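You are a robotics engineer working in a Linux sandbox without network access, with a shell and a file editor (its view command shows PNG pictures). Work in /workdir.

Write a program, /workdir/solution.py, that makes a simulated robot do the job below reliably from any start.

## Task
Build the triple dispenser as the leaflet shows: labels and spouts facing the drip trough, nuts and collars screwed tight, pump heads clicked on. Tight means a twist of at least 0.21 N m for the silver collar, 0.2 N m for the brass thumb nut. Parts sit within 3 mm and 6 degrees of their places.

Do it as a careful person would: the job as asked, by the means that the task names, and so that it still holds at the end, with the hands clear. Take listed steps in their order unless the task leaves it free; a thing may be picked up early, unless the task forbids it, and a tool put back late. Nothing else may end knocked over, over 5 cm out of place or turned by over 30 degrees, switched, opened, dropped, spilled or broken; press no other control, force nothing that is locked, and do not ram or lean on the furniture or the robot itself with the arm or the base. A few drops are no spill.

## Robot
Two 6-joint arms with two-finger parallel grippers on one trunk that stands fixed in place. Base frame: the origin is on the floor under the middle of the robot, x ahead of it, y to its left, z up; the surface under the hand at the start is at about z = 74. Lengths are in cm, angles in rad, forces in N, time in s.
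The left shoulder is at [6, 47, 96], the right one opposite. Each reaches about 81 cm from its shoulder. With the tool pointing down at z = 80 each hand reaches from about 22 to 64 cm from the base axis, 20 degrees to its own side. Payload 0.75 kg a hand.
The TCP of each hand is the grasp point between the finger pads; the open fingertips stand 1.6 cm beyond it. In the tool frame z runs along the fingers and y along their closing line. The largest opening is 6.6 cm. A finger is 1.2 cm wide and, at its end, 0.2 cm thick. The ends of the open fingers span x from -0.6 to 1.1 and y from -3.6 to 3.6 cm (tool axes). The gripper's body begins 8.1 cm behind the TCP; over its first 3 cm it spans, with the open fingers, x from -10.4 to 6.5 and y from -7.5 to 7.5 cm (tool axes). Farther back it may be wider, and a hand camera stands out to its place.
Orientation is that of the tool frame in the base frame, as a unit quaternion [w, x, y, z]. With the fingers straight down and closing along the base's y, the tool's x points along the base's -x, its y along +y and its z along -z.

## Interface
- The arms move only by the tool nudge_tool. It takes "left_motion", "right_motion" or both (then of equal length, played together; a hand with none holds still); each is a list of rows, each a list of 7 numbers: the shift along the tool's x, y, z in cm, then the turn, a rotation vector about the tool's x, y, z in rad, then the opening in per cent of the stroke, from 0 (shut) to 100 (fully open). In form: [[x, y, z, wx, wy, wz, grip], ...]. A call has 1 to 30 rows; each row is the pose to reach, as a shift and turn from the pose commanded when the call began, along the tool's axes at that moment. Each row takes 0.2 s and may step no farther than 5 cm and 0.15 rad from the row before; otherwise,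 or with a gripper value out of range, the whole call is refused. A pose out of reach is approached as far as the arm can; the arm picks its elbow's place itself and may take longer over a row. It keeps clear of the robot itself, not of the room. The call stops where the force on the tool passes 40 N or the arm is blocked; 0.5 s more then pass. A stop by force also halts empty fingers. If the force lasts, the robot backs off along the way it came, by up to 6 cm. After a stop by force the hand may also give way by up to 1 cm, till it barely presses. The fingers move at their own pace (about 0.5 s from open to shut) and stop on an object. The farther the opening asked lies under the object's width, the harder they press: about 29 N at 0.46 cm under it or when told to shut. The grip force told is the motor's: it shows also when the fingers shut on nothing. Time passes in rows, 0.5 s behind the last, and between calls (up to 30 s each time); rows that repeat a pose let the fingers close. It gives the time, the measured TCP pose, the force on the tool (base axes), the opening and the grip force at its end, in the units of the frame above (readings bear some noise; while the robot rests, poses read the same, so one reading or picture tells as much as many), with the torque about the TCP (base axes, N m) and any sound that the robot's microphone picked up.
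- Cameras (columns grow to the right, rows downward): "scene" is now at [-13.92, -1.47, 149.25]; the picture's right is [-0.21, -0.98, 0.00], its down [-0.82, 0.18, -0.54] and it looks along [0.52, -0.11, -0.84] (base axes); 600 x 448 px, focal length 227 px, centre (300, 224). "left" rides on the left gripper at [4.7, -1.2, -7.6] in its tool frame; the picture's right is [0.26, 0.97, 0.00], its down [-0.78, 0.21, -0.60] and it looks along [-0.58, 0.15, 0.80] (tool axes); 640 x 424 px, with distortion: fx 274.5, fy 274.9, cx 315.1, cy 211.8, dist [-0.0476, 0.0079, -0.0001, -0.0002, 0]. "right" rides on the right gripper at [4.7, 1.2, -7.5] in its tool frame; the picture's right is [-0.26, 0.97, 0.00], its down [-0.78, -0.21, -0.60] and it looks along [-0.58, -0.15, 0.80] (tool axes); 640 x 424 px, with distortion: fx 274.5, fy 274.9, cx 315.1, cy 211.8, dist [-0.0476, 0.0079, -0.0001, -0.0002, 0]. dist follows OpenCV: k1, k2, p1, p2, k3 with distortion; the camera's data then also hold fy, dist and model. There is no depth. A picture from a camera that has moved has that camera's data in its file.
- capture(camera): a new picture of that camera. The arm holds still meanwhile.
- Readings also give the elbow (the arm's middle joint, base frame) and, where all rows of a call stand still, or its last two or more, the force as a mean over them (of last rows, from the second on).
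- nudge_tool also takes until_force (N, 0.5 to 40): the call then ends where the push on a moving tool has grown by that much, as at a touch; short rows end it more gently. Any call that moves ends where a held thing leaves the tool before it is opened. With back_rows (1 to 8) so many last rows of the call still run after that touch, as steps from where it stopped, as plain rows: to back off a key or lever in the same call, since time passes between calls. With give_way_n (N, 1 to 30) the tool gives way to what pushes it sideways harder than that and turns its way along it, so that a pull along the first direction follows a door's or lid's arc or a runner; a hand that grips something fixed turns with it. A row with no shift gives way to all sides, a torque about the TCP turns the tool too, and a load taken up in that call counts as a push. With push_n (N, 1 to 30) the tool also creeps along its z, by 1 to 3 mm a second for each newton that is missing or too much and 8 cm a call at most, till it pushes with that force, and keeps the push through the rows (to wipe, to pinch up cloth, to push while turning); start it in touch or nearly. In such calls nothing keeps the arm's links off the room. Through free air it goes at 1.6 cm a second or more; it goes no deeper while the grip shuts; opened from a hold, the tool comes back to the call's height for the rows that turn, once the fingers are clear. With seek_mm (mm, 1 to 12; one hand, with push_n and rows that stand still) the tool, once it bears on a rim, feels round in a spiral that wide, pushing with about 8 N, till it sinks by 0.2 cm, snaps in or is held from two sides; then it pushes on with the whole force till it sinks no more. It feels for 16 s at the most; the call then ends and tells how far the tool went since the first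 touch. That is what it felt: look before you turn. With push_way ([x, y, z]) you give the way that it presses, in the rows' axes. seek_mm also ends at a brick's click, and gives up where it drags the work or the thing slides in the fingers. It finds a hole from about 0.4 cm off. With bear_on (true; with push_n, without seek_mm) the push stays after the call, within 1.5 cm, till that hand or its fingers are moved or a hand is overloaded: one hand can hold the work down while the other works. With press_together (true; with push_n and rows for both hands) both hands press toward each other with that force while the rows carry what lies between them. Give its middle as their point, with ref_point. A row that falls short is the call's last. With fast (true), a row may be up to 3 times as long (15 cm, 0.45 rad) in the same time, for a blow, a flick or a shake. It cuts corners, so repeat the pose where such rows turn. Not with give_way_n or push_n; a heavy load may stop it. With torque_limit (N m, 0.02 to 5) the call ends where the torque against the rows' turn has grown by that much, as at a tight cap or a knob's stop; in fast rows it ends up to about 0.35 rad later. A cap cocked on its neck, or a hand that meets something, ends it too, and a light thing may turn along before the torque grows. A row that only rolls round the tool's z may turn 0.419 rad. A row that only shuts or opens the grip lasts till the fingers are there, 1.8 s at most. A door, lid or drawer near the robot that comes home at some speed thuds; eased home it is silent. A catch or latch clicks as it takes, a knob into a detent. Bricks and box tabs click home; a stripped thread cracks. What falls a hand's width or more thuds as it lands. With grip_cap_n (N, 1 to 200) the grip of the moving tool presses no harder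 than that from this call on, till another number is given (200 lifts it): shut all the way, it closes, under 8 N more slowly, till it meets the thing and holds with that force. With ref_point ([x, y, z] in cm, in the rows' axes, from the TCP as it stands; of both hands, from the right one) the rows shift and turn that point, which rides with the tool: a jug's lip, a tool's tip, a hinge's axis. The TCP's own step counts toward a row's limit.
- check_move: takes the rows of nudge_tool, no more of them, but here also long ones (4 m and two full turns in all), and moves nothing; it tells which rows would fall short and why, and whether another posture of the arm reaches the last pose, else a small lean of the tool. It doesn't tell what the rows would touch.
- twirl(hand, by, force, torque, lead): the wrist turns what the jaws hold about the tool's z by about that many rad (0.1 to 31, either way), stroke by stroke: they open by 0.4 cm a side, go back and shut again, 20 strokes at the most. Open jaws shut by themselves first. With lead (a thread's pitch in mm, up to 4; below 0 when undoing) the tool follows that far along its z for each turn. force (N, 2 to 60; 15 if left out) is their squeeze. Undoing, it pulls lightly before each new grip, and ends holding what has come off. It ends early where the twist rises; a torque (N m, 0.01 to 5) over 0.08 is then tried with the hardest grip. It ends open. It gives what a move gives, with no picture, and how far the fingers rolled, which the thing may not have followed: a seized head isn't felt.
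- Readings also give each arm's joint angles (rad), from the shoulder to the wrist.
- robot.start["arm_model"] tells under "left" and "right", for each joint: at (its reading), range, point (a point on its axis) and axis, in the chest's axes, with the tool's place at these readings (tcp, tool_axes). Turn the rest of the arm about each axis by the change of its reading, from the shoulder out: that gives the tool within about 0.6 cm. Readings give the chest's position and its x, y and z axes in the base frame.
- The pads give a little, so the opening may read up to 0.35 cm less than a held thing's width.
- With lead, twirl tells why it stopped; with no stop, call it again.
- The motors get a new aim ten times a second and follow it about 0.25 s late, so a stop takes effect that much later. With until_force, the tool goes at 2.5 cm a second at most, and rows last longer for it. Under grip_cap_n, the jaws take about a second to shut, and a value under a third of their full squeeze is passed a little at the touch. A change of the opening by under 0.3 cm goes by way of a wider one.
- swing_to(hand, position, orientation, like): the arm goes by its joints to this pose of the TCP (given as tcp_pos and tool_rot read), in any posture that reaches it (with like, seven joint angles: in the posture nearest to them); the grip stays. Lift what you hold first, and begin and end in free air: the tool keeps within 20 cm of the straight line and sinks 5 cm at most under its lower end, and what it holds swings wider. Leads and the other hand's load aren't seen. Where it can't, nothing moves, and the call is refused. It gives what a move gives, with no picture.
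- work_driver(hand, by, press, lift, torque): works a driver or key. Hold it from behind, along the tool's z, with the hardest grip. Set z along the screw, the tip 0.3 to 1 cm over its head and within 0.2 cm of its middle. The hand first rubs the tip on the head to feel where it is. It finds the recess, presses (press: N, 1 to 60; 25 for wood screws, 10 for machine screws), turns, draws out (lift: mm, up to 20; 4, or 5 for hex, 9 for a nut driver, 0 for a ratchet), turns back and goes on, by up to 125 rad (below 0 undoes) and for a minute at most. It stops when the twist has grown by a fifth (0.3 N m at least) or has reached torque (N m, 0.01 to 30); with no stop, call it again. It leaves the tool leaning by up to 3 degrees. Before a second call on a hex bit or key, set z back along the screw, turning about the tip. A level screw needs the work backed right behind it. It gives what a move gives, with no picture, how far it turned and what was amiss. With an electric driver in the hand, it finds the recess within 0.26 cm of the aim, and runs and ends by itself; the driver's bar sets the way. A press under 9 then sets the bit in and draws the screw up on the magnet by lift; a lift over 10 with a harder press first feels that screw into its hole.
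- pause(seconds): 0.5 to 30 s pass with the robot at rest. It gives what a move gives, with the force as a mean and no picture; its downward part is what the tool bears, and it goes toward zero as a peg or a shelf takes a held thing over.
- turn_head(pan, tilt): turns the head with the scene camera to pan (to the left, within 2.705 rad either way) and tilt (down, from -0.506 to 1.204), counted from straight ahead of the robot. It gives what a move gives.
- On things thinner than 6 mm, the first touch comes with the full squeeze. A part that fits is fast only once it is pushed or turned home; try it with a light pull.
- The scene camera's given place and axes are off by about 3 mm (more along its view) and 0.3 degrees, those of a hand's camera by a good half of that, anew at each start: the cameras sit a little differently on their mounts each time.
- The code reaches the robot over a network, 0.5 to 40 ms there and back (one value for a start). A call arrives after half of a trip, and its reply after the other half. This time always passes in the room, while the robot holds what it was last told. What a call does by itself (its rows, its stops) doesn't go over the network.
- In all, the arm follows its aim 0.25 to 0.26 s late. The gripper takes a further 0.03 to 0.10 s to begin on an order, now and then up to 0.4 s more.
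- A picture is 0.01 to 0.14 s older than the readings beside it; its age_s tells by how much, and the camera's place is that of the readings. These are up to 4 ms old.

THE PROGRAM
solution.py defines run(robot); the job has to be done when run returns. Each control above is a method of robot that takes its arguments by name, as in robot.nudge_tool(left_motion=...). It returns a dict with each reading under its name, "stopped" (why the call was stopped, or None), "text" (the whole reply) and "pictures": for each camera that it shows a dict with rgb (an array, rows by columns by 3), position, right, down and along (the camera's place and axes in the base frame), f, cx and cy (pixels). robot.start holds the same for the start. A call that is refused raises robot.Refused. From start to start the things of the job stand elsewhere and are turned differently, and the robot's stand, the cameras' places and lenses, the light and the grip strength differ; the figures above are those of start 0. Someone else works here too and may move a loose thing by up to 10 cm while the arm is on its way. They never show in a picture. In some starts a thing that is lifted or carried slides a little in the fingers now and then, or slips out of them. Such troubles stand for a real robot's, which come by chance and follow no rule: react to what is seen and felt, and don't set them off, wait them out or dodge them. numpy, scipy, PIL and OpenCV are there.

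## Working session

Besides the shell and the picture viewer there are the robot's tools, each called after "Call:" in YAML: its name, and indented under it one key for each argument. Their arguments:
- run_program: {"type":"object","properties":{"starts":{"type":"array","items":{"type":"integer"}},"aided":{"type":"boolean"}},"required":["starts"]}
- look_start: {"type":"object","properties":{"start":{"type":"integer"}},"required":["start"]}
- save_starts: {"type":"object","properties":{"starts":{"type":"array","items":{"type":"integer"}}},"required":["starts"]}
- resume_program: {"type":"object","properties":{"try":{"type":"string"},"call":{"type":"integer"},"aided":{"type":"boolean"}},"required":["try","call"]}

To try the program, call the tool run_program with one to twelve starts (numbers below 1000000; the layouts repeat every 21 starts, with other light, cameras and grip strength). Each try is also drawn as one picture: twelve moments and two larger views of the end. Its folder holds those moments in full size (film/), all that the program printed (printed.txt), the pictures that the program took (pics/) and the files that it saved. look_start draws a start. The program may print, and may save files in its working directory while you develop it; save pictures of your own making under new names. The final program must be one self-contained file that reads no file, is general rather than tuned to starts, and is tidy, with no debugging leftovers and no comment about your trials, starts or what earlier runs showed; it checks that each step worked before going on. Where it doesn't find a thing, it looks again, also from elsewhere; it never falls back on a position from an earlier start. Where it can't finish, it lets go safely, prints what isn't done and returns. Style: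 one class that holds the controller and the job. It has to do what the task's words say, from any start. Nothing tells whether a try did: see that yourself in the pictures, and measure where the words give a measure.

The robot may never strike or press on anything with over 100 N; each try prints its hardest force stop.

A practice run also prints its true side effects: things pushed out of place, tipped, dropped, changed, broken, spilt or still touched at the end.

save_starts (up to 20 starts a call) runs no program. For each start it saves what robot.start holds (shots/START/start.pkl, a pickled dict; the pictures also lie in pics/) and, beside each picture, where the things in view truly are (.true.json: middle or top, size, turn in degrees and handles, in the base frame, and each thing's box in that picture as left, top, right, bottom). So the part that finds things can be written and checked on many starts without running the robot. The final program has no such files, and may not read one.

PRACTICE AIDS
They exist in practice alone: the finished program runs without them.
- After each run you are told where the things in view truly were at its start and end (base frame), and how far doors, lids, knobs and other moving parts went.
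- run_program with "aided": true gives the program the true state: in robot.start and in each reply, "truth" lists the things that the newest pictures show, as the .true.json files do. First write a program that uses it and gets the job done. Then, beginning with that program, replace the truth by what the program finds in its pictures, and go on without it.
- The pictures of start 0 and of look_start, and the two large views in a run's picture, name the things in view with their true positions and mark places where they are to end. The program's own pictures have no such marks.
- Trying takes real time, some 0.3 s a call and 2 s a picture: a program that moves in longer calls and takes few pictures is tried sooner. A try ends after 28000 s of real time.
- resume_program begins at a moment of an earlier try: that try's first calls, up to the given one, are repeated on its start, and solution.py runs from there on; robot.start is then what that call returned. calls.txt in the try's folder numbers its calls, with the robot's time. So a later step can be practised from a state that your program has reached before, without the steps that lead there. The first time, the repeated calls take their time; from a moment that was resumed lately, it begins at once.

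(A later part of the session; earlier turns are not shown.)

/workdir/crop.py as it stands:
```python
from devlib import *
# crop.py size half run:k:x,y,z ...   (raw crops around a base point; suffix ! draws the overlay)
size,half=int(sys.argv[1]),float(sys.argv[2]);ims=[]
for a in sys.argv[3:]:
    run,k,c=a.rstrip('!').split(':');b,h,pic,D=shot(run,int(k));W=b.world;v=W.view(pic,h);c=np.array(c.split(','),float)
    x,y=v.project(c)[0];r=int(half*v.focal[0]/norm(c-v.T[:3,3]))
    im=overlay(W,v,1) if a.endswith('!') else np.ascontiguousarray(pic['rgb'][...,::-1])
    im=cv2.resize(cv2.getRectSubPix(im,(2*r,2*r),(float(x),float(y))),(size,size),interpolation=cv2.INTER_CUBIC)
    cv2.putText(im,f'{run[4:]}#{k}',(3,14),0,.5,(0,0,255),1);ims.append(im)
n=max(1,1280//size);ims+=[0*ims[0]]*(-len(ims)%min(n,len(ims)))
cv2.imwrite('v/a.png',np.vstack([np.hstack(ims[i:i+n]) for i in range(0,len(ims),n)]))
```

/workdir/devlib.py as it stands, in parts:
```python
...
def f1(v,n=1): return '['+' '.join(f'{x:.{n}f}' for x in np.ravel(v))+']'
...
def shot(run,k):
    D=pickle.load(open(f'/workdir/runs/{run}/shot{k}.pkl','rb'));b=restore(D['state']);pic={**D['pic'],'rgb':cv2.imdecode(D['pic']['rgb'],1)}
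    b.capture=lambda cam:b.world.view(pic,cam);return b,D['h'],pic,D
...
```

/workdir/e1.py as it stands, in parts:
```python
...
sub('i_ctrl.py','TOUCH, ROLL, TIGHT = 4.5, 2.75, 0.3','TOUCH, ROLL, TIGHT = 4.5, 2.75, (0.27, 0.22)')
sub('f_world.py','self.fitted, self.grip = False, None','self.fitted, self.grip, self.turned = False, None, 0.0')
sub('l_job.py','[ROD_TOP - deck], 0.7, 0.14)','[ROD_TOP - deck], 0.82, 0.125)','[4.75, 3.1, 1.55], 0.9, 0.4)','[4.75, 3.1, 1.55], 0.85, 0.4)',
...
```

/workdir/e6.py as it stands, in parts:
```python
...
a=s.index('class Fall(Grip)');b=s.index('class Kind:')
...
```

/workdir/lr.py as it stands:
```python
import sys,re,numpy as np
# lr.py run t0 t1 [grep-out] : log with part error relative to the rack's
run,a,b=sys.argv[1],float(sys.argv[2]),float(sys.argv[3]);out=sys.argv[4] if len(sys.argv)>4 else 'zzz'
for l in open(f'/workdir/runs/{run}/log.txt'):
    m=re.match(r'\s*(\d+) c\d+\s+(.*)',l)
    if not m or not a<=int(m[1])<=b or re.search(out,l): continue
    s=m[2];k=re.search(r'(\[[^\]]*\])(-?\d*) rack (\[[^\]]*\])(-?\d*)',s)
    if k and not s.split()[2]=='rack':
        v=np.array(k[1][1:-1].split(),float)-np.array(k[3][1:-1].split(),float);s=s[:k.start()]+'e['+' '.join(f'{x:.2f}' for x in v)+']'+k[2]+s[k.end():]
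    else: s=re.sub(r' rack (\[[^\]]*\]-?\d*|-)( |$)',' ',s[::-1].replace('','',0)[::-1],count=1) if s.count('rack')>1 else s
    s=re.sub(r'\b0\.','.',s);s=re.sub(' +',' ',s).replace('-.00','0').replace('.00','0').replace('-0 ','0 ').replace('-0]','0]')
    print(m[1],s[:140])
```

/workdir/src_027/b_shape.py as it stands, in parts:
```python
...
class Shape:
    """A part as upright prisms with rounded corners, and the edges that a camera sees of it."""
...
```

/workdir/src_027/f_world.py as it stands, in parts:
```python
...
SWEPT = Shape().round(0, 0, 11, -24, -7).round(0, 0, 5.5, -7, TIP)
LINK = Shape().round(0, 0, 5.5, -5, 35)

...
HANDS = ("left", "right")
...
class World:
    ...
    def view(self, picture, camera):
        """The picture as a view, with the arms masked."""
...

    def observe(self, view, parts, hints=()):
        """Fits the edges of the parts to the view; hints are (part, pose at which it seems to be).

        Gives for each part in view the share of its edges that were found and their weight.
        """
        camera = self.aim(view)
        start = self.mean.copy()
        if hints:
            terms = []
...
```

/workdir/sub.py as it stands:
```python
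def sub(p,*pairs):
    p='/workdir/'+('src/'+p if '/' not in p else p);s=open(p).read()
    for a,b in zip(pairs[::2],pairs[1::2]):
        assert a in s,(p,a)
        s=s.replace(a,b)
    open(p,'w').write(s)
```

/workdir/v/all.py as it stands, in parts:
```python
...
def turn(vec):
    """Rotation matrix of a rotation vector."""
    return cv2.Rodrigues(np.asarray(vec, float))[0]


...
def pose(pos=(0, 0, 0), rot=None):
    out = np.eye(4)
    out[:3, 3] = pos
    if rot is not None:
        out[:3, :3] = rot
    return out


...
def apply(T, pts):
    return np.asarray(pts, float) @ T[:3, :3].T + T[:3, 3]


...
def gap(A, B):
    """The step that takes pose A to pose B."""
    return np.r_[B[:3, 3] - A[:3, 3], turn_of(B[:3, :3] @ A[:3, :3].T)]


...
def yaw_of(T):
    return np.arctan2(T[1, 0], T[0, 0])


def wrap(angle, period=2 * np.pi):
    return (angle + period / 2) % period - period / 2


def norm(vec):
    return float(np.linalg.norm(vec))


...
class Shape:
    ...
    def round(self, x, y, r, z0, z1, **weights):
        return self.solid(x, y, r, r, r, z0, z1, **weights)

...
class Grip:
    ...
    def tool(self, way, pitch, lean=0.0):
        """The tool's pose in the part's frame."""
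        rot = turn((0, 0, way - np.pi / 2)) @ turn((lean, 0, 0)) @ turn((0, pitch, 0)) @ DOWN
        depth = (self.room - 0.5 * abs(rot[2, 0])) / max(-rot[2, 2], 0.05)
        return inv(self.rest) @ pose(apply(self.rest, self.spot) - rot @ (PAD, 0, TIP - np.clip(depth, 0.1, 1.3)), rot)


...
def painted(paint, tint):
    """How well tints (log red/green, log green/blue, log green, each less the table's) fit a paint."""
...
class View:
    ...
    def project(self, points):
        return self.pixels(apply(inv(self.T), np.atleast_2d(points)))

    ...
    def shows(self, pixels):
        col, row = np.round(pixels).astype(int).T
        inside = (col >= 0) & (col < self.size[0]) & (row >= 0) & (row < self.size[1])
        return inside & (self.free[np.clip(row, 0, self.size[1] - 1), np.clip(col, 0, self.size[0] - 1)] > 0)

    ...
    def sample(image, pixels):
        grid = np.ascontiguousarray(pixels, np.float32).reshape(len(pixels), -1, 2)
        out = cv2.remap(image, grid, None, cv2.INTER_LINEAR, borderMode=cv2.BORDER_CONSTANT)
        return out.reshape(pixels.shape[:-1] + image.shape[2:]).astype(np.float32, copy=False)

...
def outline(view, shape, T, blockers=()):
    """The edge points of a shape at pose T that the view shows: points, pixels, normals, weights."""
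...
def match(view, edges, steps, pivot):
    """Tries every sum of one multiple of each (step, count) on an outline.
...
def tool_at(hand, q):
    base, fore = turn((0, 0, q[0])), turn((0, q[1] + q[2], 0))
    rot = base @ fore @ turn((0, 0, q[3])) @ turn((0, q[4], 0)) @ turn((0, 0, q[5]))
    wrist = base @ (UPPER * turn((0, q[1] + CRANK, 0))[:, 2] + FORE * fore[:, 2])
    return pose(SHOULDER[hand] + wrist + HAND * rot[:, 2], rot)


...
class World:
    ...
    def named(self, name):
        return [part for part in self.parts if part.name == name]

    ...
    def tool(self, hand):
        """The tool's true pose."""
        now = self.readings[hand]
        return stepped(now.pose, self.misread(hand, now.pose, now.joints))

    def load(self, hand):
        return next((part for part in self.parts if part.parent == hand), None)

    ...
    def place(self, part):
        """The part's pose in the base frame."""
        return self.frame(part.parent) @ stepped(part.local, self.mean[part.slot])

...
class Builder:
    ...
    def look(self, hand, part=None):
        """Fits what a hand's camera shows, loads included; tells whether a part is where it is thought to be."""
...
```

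View /workdir/v/a.png

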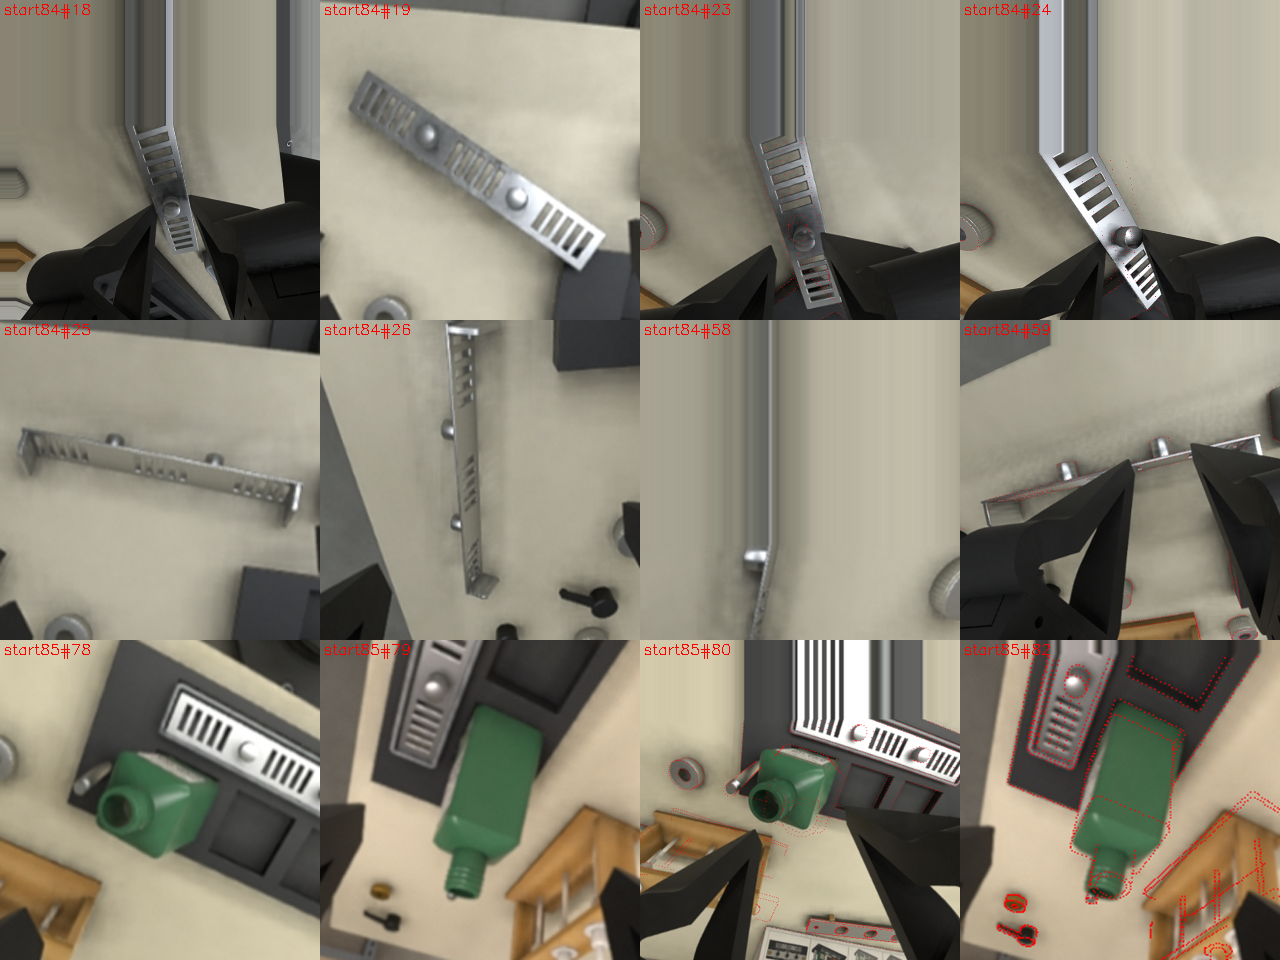

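```bash
cd /workdir; cat > t94.py <<'E'
from devlib import *
P=pickle.load(open('runs/027_start84/plays.pkl','rb'))
for p in P:
    if 69<p['t']<113 and p['h']=='right': print(round(p['t']),p['fn'][-3:],len(p['aims']),f1(tool_at('right',p['aims'][-1])[:3,3],2),f1(tool_at('right',p['q'])[:3,3],2),f1(p['f'],0),p['adrift'])
for k in (17,18,19,23,24):
    b,h,pic,D=shot('027_start84',k);W=b.world;g=W.named('grid')[0];t=[t for t in D['truth'] if t['name']=='drip grid'][0]
    print(k,f1(gap(W.readings[h].pose,W.tool(h))*(1,1,1,57,57,57),2),f1(W.tool(h)[:3,3],2),f1(W.place(g)[:3,3],2),round(np.degrees(yaw_of(W.place(g)))),t['centre'],t['yaw'],t['foot_top_z'],W.readings[h].width)
ims=[cv2.imread(f'runs/027_start84/o0{k}.jpg')[:330,60:500] for k in (17,18,23,24)]
cv2.imwrite('v/a.png',np.vstack([np.hstack(ims[:2]),np.hstack(ims[2:])]))
E
rm -f v/a.png; OMP_NUM_THREADS=1 python3 t94.py
```

```text
70 ['travel', 'follow', 'drive'] 11 [32.84 -29.93 81.47] [32.24 -30.33 81.13] [-1 -2 1] False
72 ['sink', 'follow', 'drive'] 7 [32.52 -30.07 78.29] [32.36 -30.13 78.15] [0 0 2] False
74 ['sink', 'follow', 'drive'] 2 [32.58 -30.24 77.68] [32.46 -30.17 77.59] [1 2 2] False
75 ['settle', 'trim', 'drive'] 3 [32.63 -30.22 77.91] [32.44 -30.22 77.54] [1 1 1] False
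76 ['grasp', 'set_grip', 'set_grip'] 3 [32.63 -30.22 77.91] [32.41 -30.28 77.56] [1 1 0] False
78 ['rise', 'follow', 'drive'] 5 [33.05 -29.86 82.06] [32.36 -30.30 81.11] [0 2 -4] False
83 ['recover', 'set_grip', 'set_grip'] 3 [38.12 -31.43 82.80] [37.69 -31.70 82.15] [3 2 -2] True
84 ['rise', 'follow', 'drive'] 5 [38.34 -31.40 86.86] [37.59 -31.71 85.91] [-0 0 -2] True
87 ['travel', 'follow', 'drive'] 7 [37.72 -30.43 101.41] [37.55 -30.61 100.92] [-5 -2 -1] False
92 ['travel', 'follow', 'drive'] 18 [33.95 -27.05 94.59] [33.91 -27.04 93.79] [3 2 -1] False
97 ['travel', 'follow', 'drive'] 18 [36.39 -31.27 95.70] [36.01 -31.32 95.20] [-4 -1 -0] False
102 ['travel', 'follow', 'drive'] 18 [32.73 -26.94 94.93] [32.68 -26.90 94.14] [2 1 -1] False
108 ['travel', 'follow', 'drive'] 23 [35.18 -30.64 81.30] [35.03 -30.61 81.13] [2 0 1] False
111 ['sink', 'follow', 'drive'] 7 [35.37 -29.81 78.48] [35.33 -29.85 78.41] [2 -0 2] False
17 [0.01 -0.42 0.06 -0.59 0.11 2.64] [32.25 -30.75 81.19] [31.38 -34.26 73.99] 72 [31.3, -33.9, 75.7] -106.0 [74.0, 77.4] 2.71
18 [-0.12 -0.38 0.11 -0.55 0.11 3.08] [32.24 -30.51 78.26] [31.22 -34.27 73.98] 74 [31.3, -33.9, 75.7] -106.0 [74.0, 77.4] 2.71
19 [0.03 -0.53 0.07 -0.29 0.20 2.02] [37.58 -31.14 100.99] [34.27 -33.92 74.00] 29 [33.0, -33.7, 76.8] -117.0 [74.0, 79.6] 6.61
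23 [-0.08 -0.35 0.06 -0.71 0.11 2.88] [34.95 -30.96 81.19] [33.06 -34.25 74.00] 61 [33.0, -33.7, 76.8] -117.0 [74.0, 79.6] 2.7
24 [-0.05 -0.37 -0.04 -0.59 0.04 3.09] [35.28 -30.22 78.37] [33.36 -33.62 74.00] 61 [34.1, -34.0, 76.9] -104.0 [73.9, 79.8] 2.7
```

View /workdir/v/a.png

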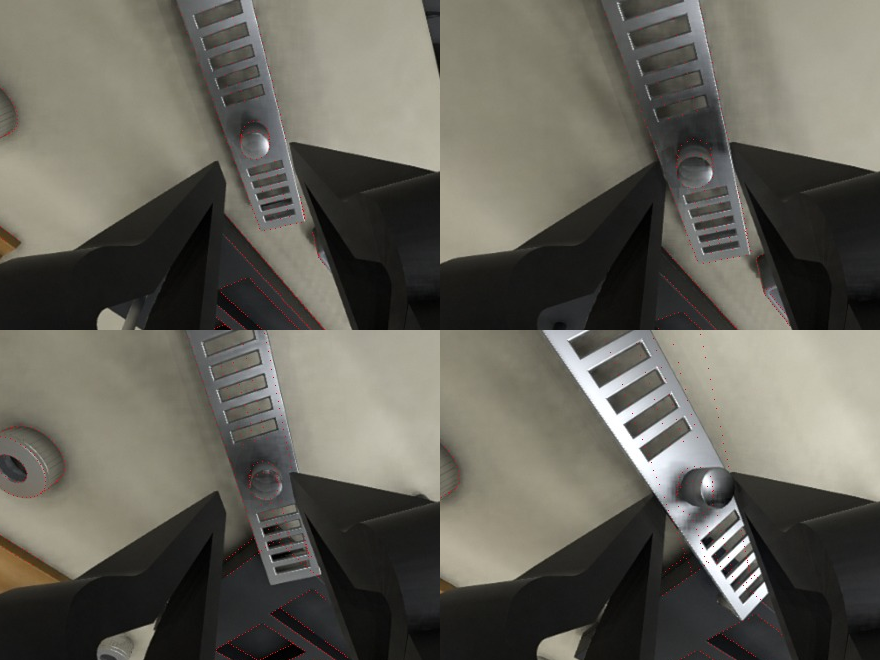

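```bash
cd /workdir; f(){ echo "-- $1"; awk -v p="$2" -v n="$3" '$0~p{c++} c>=n' runs/027_start$1/log.txt | grep -v "Trouble\|==\|NEW" | sed 's/ rack \[[^]]*\]-\?[0-9]*//;s/ c[0-9]* / /;s/\b0\././g;s/  */ /g' | cut -c1-100 | head -$4; }; f 86 "down conditioner" 1 6; f 88 "FORCED" 1 10; f 90 "FORCED SLIP cond" 1 10; f 95 "FORCED SLIP pump" 1 3; f 89 "FORCED SLIP collar" 1 12; f 92 "FORCED SLIP head" 1 20 | grep -v lower
```

```text
-- 86
 389 down conditioner [39.9 46.8 74.0]
 396 #63 in place .75 [39.0 46.4 74.0]
 396 #63 sightings .69@[24.2 65.8]t0 .63@[39.6 50.2]t90 .31@[25.5 38.6]t0
 402 #65 sightings .07@[24.2 68.1]t0 .05@[23.9 61.5]t0
 409 #67 sightings .37@[35.6 44.2]t90 .30@[39.7 43.9]t90 .17@[40.0 48.3]t0
 423 #72 sightings 1.13@[62.4 -7.7]t0 .75@[56.5 7.9]t90 .61@[58.1 .5]t90
-- 88
 311 FORCED SLIP conditioner [33.2 1.9 95.5] [-1.7 7.4 20.7]
 311 TROUBLE conditioner
 330 #55 in place .52 [33.5 2.3 74.0]
 330 #55 sightings .65@[40.3 -14.1]t0 .53@[23.7 -.5]t0 .51@[22.3 17.3]t90
 342 #57 sightings .13@[49.6 -5.0]t0 .13@[41.0 -18.7]t0 .09@[48.6 -8.5]t0
 347 #59 sightings
 360 #64 sightings .95@[65.1 -8.8]t0 .71@[57.8 -2.6]t90 .55@[61.1 20.2]t90
 370 #66 sightings .72@[57.1 -4.7]t90 .57@[56.0 -8.4]t90 .50@[67.2 .6]t0
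 380 #68 sightings .73@[57.2 -3.4]t90 .46@[60.6 6.4]t90 .35@[56.3 -7.1]t90
 393 #73 sightings .67@[57.9 -3.5]t90 .55@[61.1 20.2]t90 .54@[65.4 -9.1]t0
-- 90
 323 FORCED SLIP conditioner [28.7 6.0 92.4] [-7.2 13.7 17.6]
 323 TROUBLE conditioner
 324 ! gri=200 /3 heard: thud, thud F [-3 4 -1] M-.07
 335 #58 in place .26 [28.7 4.9 74.0]
 335 #58 sightings .38@[25.1 25.7]t0 .15@[24.1 3.0]t0 .14@[23.3 7.1]t0
 343 #60 sightings .15@[33.0 34.6]t0 .14@[22.6 32.2]t0 .10@[23.0 29.5]t0
 360 #65 sightings 1.24@[60.1 4.2]t90 .90@[60.3 -4.4]t90 .81@[60.0 -11.3]t90
 369 #67 sightings .96@[60.4 7.2]t90 .80@[60.1 4.3]t90 .79@[63.7 9.6]t90
 374 #69 sightings .53@[60.5 -4.5]t90 .40@[68.1 -11.1]t0 .36@[60.1 -.8]t90
 388 #74 sightings 1.20@[60.1 4.4]t90 1.04@[60.1 -4.4]t90 .70@[60.4 -16.0]t90
-- 95
 1381 FORCED SLIP pump [56.8 -34.4 88.9] [21.9 -20.8 10.9]
 1381 TROUBLE pump
 1388 #215 in place .90 [57.5 -35.1 74.0]
-- 89
 1209 FORCED SLIP collar [39.3 -16.8 91.5] [-.0 -.0 5.5]
 1209 TROUBLE collar
 1223 #206 in place 2.81 [39.1 -16.7 87.6]
 1223 found [39.2 -16.5 87.6] [.44 .35 .71]
 1223 grasp collar right 0 0 .0 [39.2 -16.5 87.6]
 1228 #207 r collar [.38 .02 .65]
 1231 #208 r collar [.38 .02 .60]
 1234 width 3.32 30.0
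 1236 in [.34 -.00 .61]
 1241 aim [.00 .00 .00] .0
 1241 #209 l NOT SEEN collar [.46 .14 .03] [.07 .08 5.26][.4 -.8 -.0]
 1241 TROUBLE the rack is not where it should be
-- 92
 1610 FORCED SLIP head [35.2 -15.1 91.4] [.0 -.1 1.6]
 1610 TROUBLE head
 1622 #288 in place 1.62 [34.7 -14.6 89.8]
 1622 found [34.8 -14.6 89.8] [-.24 .30 1.61]-2
 1622 grasp head right 0 0 .0 [34.8 -14.6 89.8]
 1630 #289 r head [-.22 -.01 1.66]0
 1633 #290 r head [-.22 -.02 1.69]0
 1638 width 2.32 20.5
 1640 in [.31 -.00 .67]
 1645 aim [.00 .00 .00] .0
 1645 #291 l head [-.11 -.11 1.54]-16 [.03 .08 2.12][1.3 -3.2 -16.3]
 1645 MOVED IN HAND [-.02 .08 -.27 -.01 -.12 .02]
 1645 #292 r head [.04 .05 1.84]-17 [.21 .21 2.43][5.5 -8.5 -17.7]
 1653 #293 l head [-.12 -.00 1.05]-18 [-.00 .01 1.54][.3 -.3 .3]
 1653 #294 r head [.07 -.01 1.09]-18 [.09 -.02 1.58][.9 -1.1 .4]
 1655 #295 r head [-.03 .00 1.04]-17 [-.00 -.04 1.63][.7 -1.0 -.2]
```

```bash
cd /workdir; for s in 86 87 88 89 90 92 94 95 98 99; do awk -v s=$s '/FORCED SLIP/{a=$0;sub(/.*SLIP /,"",a)} /in place/&&a{p=$6} /found/&&a{b=$0;sub(/.*found /,"",b);sub(/\].*/,"]",b);print s,a,p,b;a=""}' runs/027_start$s/log.txt; done | awk '{print}' | sed 's/\.[0-9]\]/]/g' | grep -v "\[-\?0\.[0-9] -\?0\.[0-9] " | sed 's/\] \[[^]]*\]/]/'
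```

```text
86 conditioner [40.6 20.4 95] 0.23 [52.4 13.6 76]
87 nut [32.4 -14.7 92] 0.00 [30.1 -12.3 75]
87 pump [50.6 -39.7 90] 1.31 [50.7 -39.9 75]
87 collar [34.3 -34.0 95] 0.36 [25.0 -43.3 74]
87 head [62.1 -46.0 81] 3.41 [62.3 -45.6 74]
88 conditioner [33.2 1.9 95] 0.52 [38.8 1.8 78]
89 pump [55.4 -49.2 89] 2.21 [55.6 -49.3 75]
90 body wash [63.7 24.2 81] 2.74 [63.7 24.1 74]
90 conditioner [28.7 6.0 92] 0.26 [40.2 -0.5 78]
92 pump [49.3 -34.9 90] 1.37 [49.1 -35.0 75]
92 head [48.2 -50.6 81] 3.19 [48.4 -50.7 74]
94 trough [38.7 -42.8 89] 0.25 [39.3 -50.9 74]
94 conditioner [47.1 38.8 81] 0.36 [48.1 39.3 76]
94 sleeve [36.6 16.0 89] 0.10 [35.9 23.1 75]
94 collar [32.5 -3.4 92] 0.79 [27.7 -3.9 75]
94 head [43.3 -39.6 81] 2.74 [43.5 -39.4 74]
95 shampoo [44.6 24.0 81] 3.04 [45.4 24.3 74]
95 pump [56.8 -34.4 88] 0.90 [37.2 -15.3 85]
95 collar [39.2 -1.1 92] 1.12 [60.7 -4.5 74]
95 head [39.6 -14.6 95] 0.00 [39.0 6.6 77]
98 trough [38.2 47.3 81] 2.55 [38.0 46.6 74]
98 collar [35.7 -2.2 95] 0.00 [50.9 -10.5 75]
98 head [36.3 -38.3 84] 3.21 [36.3 -38.0 74]
```

```bash
cd /workdir; python3 lr.py 027_start92 1655 1680 'lower|==' | cut -c1-90; grep -h "#.* head" runs/027_start{87,92,94,95,98}/log.txt | sed -n 's/.*head \[[^]]*\]\(-\?[0-9]*\) rack.*\] *\[.*/\1/p' | sort -n | uniq -c | tr '\n' ' ' | tr -s ' '; rm -f v/a.png; OMP_NUM_THREADS=1 python3 crop.py 300 5 027_start92:291:35,-15,92 027_start92:292:35,-15,92 027_start92:295:35,-15,92! 027_start92:296:35,-15,91!
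```

```text
1655 #295 r head e[-.22 .03 1.01]-17 [0 -.04 1.63][.7 -1.0 -.2]
1674 ! unt=18.114926237829334 /8 heard: snap F [-1 0 15] M00
1678 #296 r head e[-.13 .02 .11]-14
1678 grasp head right 7 0 .3 [47.9 -50.5 73.9]
 2 -18 2 -17 1 -16 1 -5 1 -3 5 -2 8 -1 7 -0 11 0 2 1 1 3 2 5 1 6 
```

View /workdir/v/a.png

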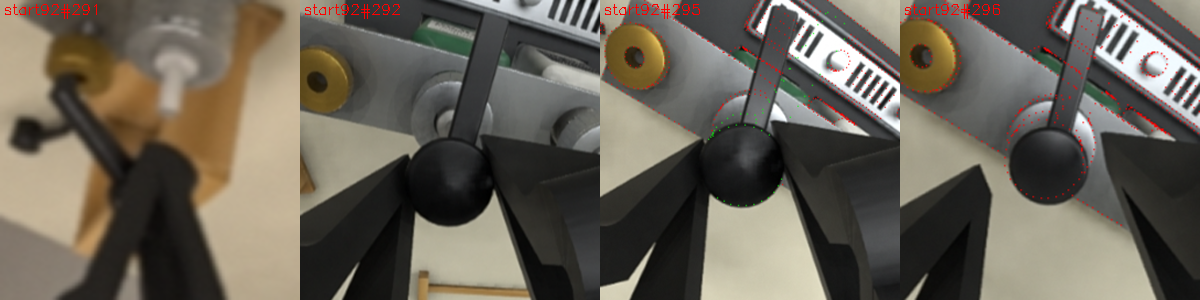

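```bash
cd /workdir; cat > /tmp/e.py <<'E'
from sub import sub
sub('f_world.py','''    def observe(self, view''','''    def follow_spout(self, view, head):
        """Turns a head to where the view shows its spout, if that is clearly not where it is thought to point."""
        T, spins_tried, scores = self.place(head), np.linspace(-0.7, 0.7, 71), []
        line = np.c_[np.zeros(9), np.linspace(-4.1, -2.1, 9), np.full(9, 1.85)]
        for spin in spins_tried:
            sides = [view.project(apply(T @ pose(rot=turn((0, 0, spin))), line + (x, 0, 0))) for x in (-0.2, 0.2, -0.75, 0.75)]
            dark = [painted("black", view.sample(view.tint, pixels)) for pixels in sides]
            shown = view.shows(sides[0]) & view.shows(sides[1])
            scores.append(((np.minimum(*dark[:2]) - (dark[2] + dark[3]) / 2) * shown).mean())
        scores = ndimage.gaussian_filter1d(scores, 1.5)
        spin = spins_tried[scores.argmax()]
        return spin, scores.max(), scores[35]

    def observe(self, view''')
E
PYTHONPATH=. python3 /tmp/e.py; cat > t95.py <<'E'
import os;os.environ['OMP_NUM_THREADS']='1'
from devlib import *
cv2.setNumThreads(1)
out=[]
for run in sys.argv[1:]:
  for k in map(int,re.findall(r'#(\d+) [rl] +head',open(f'runs/{run}/log.txt').read())):
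    b,h,pic,D=shot(run,k);W=b.world
    c=[p for p in W.named('head') if norm(gap(W.place(p),W.tool(h))[:3])<7 and W.place(p)[2,3]>88]
    if not c: continue
    p=c[0];b.look(h,None if p.parent in HANDS else p);T=W.place(p)
    tr=[t for t in D['truth'] if t['name']=='black pump head' and norm(np.array(t['centre'])-T[:3,3])<3]
    e=wrap(np.radians(tr[0]['yaw'])-yaw_of(T)) if tr else np.nan
    out.append((run[-2:],k,p.parent in HANDS,e,*W.follow_spout(b.view,p)))
a=np.array([o[3:] for o in out]);print(len(a),'score',f1(np.percentile(a[:,2],(0,10,50)),2))
for o in out:
    if abs(o[4])>.05 or abs(o[3])>.06: print(*o[:3],f1(o[3:],2))
E
(python3 t95.py 027_start92 027_start87 027_start94 019_start32 018_start21 018_start25 > /tmp/a.txt 2>&1 & python3 t95.py 027_start95 027_start98 019_start33 018_start27 018_start29 018_start31 018_start28 > /tmp/b.txt 2>&1; wait); cat /tmp/a.txt /tmp/b.txt | head -50;  rm -f v/a.png; OMP_NUM_THREADS=1 python3 crop.py 300 13 027_start86:62:40.4,46.4,80 027_start86:63:40.4,46.4,80! 027_start95:214:57,-30,84! 027_start95:215:57,-30,84!
```

```text
72 score [-0.02 0.06 0.45]
92 284 True [-0.00 0.26 0.12 0.06]
92 286 True [0.04 0.24 0.18 0.08]
92 292 True [0.30 0.30 0.46 -0.28]
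92 294 True [0.31 0.30 0.26 -0.20]
92 295 True [0.30 0.30 0.15 -0.27]
92 296 False [0.25 -0.02 0.06 0.05]
92 309 False [nan -0.70 0.10 -0.18]
94 343 True [nan -0.08 0.69 0.48]
94 344 True [nan -0.08 0.66 0.47]
32 264 True [nan -0.30 0.47 -0.00]
32 266 True [nan -0.32 0.47 -0.00]
32 268 True [nan -0.36 0.49 0.00]
32 270 True [nan -0.36 0.46 0.00]
32 271 True [nan -0.36 0.45 0.00]
32 272 False [nan -0.36 0.71 -0.32]
32 278 True [-0.01 -0.06 0.68 0.62]
21 299 True [-0.21 -0.24 0.41 -0.26]
21 301 True [-0.24 -0.24 0.40 -0.23]
21 302 True [-0.24 -0.22 0.48 -0.28]
21 303 False [-0.22 -0.24 0.35 -0.16]
21 315 True [-0.03 -0.06 0.29 0.21]
21 317 True [-0.09 -0.10 0.48 0.19]
21 318 True [-0.06 -0.04 0.59 0.57]
21 324 False [-0.00 0.24 0.10 -0.17]
25 267 True [-0.00 -0.22 0.23 0.01]
25 269 True [0.01 -0.40 0.40 0.00]
25 270 True [0.01 -0.38 0.36 0.00]
25 271 False [0.02 -0.50 0.42 0.00]
25 281 True [nan -0.06 0.49 0.43]
25 288 True [0.02 -0.24 -0.01 -0.12]
25 289 True [0.02 -0.24 -0.02 -0.15]
67 score [0.03 0.28 0.50]
98 307 True [0.03 -0.08 0.26 0.12]
27 258 True [0.01 -0.06 0.41 0.35]
27 259 True [0.02 -0.06 0.41 0.35]
28 282 True [0.01 -0.06 0.61 0.49]
28 284 True [0.02 -0.06 0.50 0.33]
28 285 True [0.01 -0.06 0.58 0.47]
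```

View /workdir/v/a.png

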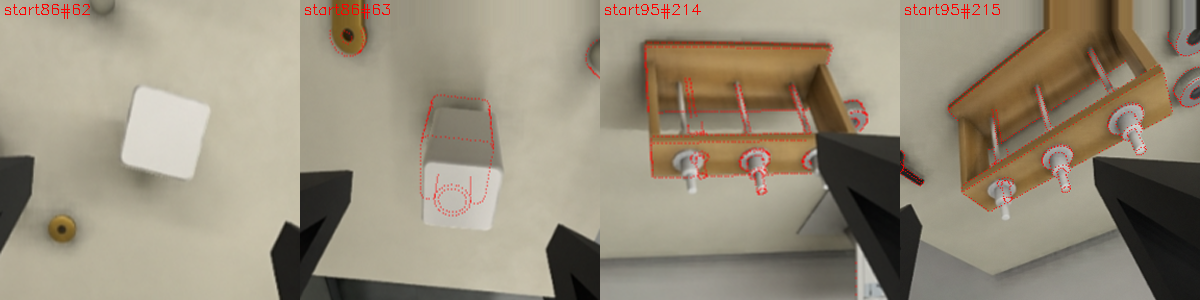

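```bash
cd /workdir; python3 - <<'E'
import re
s=open('src/f_world.py').read()
a=s.index('    def follow_spout');b=s.index('    def observe(')
s=s[:a]+'''    def follow_spout(self, view, head):
        """Turns a head to where the view shows its spout, if that is clearly not where it is thought to point."""
        T, angles, scores = self.place(head), np.linspace(-0.7, 0.7, 141), []
        slack = [(np.r_[0.03 * T[:3, 0], 0, 0, 0], 2), (np.r_[0.04 * T[:3, 1], 0, 0, 0], 3)]
        for angle in angles:
            at = T @ pose(rot=turn((0, 0, angle)))
            scores.append(np.prod([0.1 + match(view, outline(view, edge, at), slack, T[:3, 3])[0] for edge in SPOUT]) ** (1 / 3))
        return angles[np.argmax(scores)], max(scores), max(scores[66:75])

'''+s[b:]
s=s.replace('LINK = Shape()','''SPOUT = [Shape().line((*a, 1.85), (*b, 1.85), pitch=0.04) for a, b in (
    ((-0.35, -1.5), (-0.35, -4.3)), ((0.35, -1.5), (0.35, -4.3)), ((-0.28, -4.4), (0.28, -4.4)))]
LINK = Shape()''')
open('src/f_world.py','w').write(s)
E
grep -n "def line" -A8 src/b_shape.py; sed -i 's/if abs(o\[4\])>.05 or/if abs(o[4])>.05 and o[5]>o[6]+.05 or/' t95.py
(python3 t95.py 027_start92 027_start87 027_start94 019_start32 018_start21 018_start25 > /tmp/a.txt 2>&1 & python3 t95.py 027_start95 027_start98 019_start33 018_start27 018_start29 018_start31 018_start28 > /tmp/b.txt 2>&1; wait); cat /tmp/a.txt /tmp/b.txt | head -40
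```

```text
15:    def line(self, start, end, weight=1.0, pitch=0.3):
16-        start, end = np.asarray(start, float), np.asarray(end, float)
17-        count = max(2, int(norm(end - start) / pitch))
18-        along = (np.arange(count) + 0.5) / count
19-        self._add(start + along[:, None] * (end - start),
20-                  np.tile((end - start) / norm(end - start), (count, 1)), weight)
21-        return self
22-
23-    def rim(self, x, y, a, b, r, z, weight=1.0):
72 score [0.42 0.64 0.93]
92 292 True [0.30 0.33 0.71 0.38]
92 294 True [0.31 0.30 0.87 0.48]
92 295 True [0.30 0.29 0.85 0.48]
92 296 False [0.25 0.24 0.86 0.57]
32 264 True [nan -0.30 1.02 0.20]
32 266 True [nan -0.30 1.03 0.20]
32 268 True [nan -0.34 1.02 0.20]
32 270 True [nan -0.36 1.00 0.20]
32 271 True [nan -0.35 1.00 0.20]
32 272 False [nan -0.37 0.99 0.23]
21 299 True [-0.21 -0.22 0.94 0.26]
21 301 True [-0.24 -0.25 0.90 0.32]
21 302 True [-0.24 -0.24 0.90 0.35]
21 303 False [-0.22 -0.22 0.92 0.22]
21 317 True [-0.09 -0.06 0.77 0.72]
21 318 True [-0.06 -0.01 0.78 0.78]
67 score [0.45 0.82 0.93]
```

```bash
cd /workdir; ls; wc -l src/*.py; diff -rq src src_027
```

```text
KEEP
ba.py
build.py
cam.py
cases.py
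crop.py
devlib.py
dry.py
e1.py
e2.py
e3.py
e4.py
e5.py
e6.py
exp
keep026
lg.sh
lq.sh
lr.py
ov.py
pics
pl.py
probe_res.pkl
rp.py
runfaces.sh
runs
sheet.py
shots
show.py
solution.py
src
src_018
src_019
src_022
src_024
src_025
src_027
src_old1
st.py
start0
sub.py
t1.py
t10.py
t11.py
t12.py
t13.py
t14.py
t15.py
t16.py
t17.py
t18.py
t1shapes.py
t2.py
t20.py
t21.py
t22.py
t23.py
t24.py
t25.py
t26.py
t27.py
t28.py
t3.py
t30.py
t31.py
t32.py
t33.py
t34.py
t35.py
t4.py
t40.py
t41.py
t42.py
t43.py
t44.py
t45.py
t46.py
t47.py
t48.py
t49.py
t5.py
t50.py
t51.py
t52.py
t53.py
t54.py
t55.py
t56.py
t57.py
t58.py
t6.py
t60.py
t61.py
t62.py
t63.py
t64.py
t65.py
t66.py
t67.py
t68.py
t69.py
t7.py
t70.py
t71.py
t72.py
t73.py
t74.py
t8.py
t9.py
t90.py
t91.py
t92.py
t93.py
t94.py
t95.py
v
    93 src/a_geom.py
   144 src/b_shape.py
   205 src/c_parts.py
   209 src/d_view.py
    83 src/e_kin.py
   414 src/f_world.py
   162 src/g_find.py
   269 src/h_plan.py
   263 src/i_ctrl.py
   265 src/j_see.py
   374 src/k_hand.py
   214 src/l_job.py
     4 src/z_run.py
  2699 total
Files src/f_world.py and src_027/f_world.py differ
```

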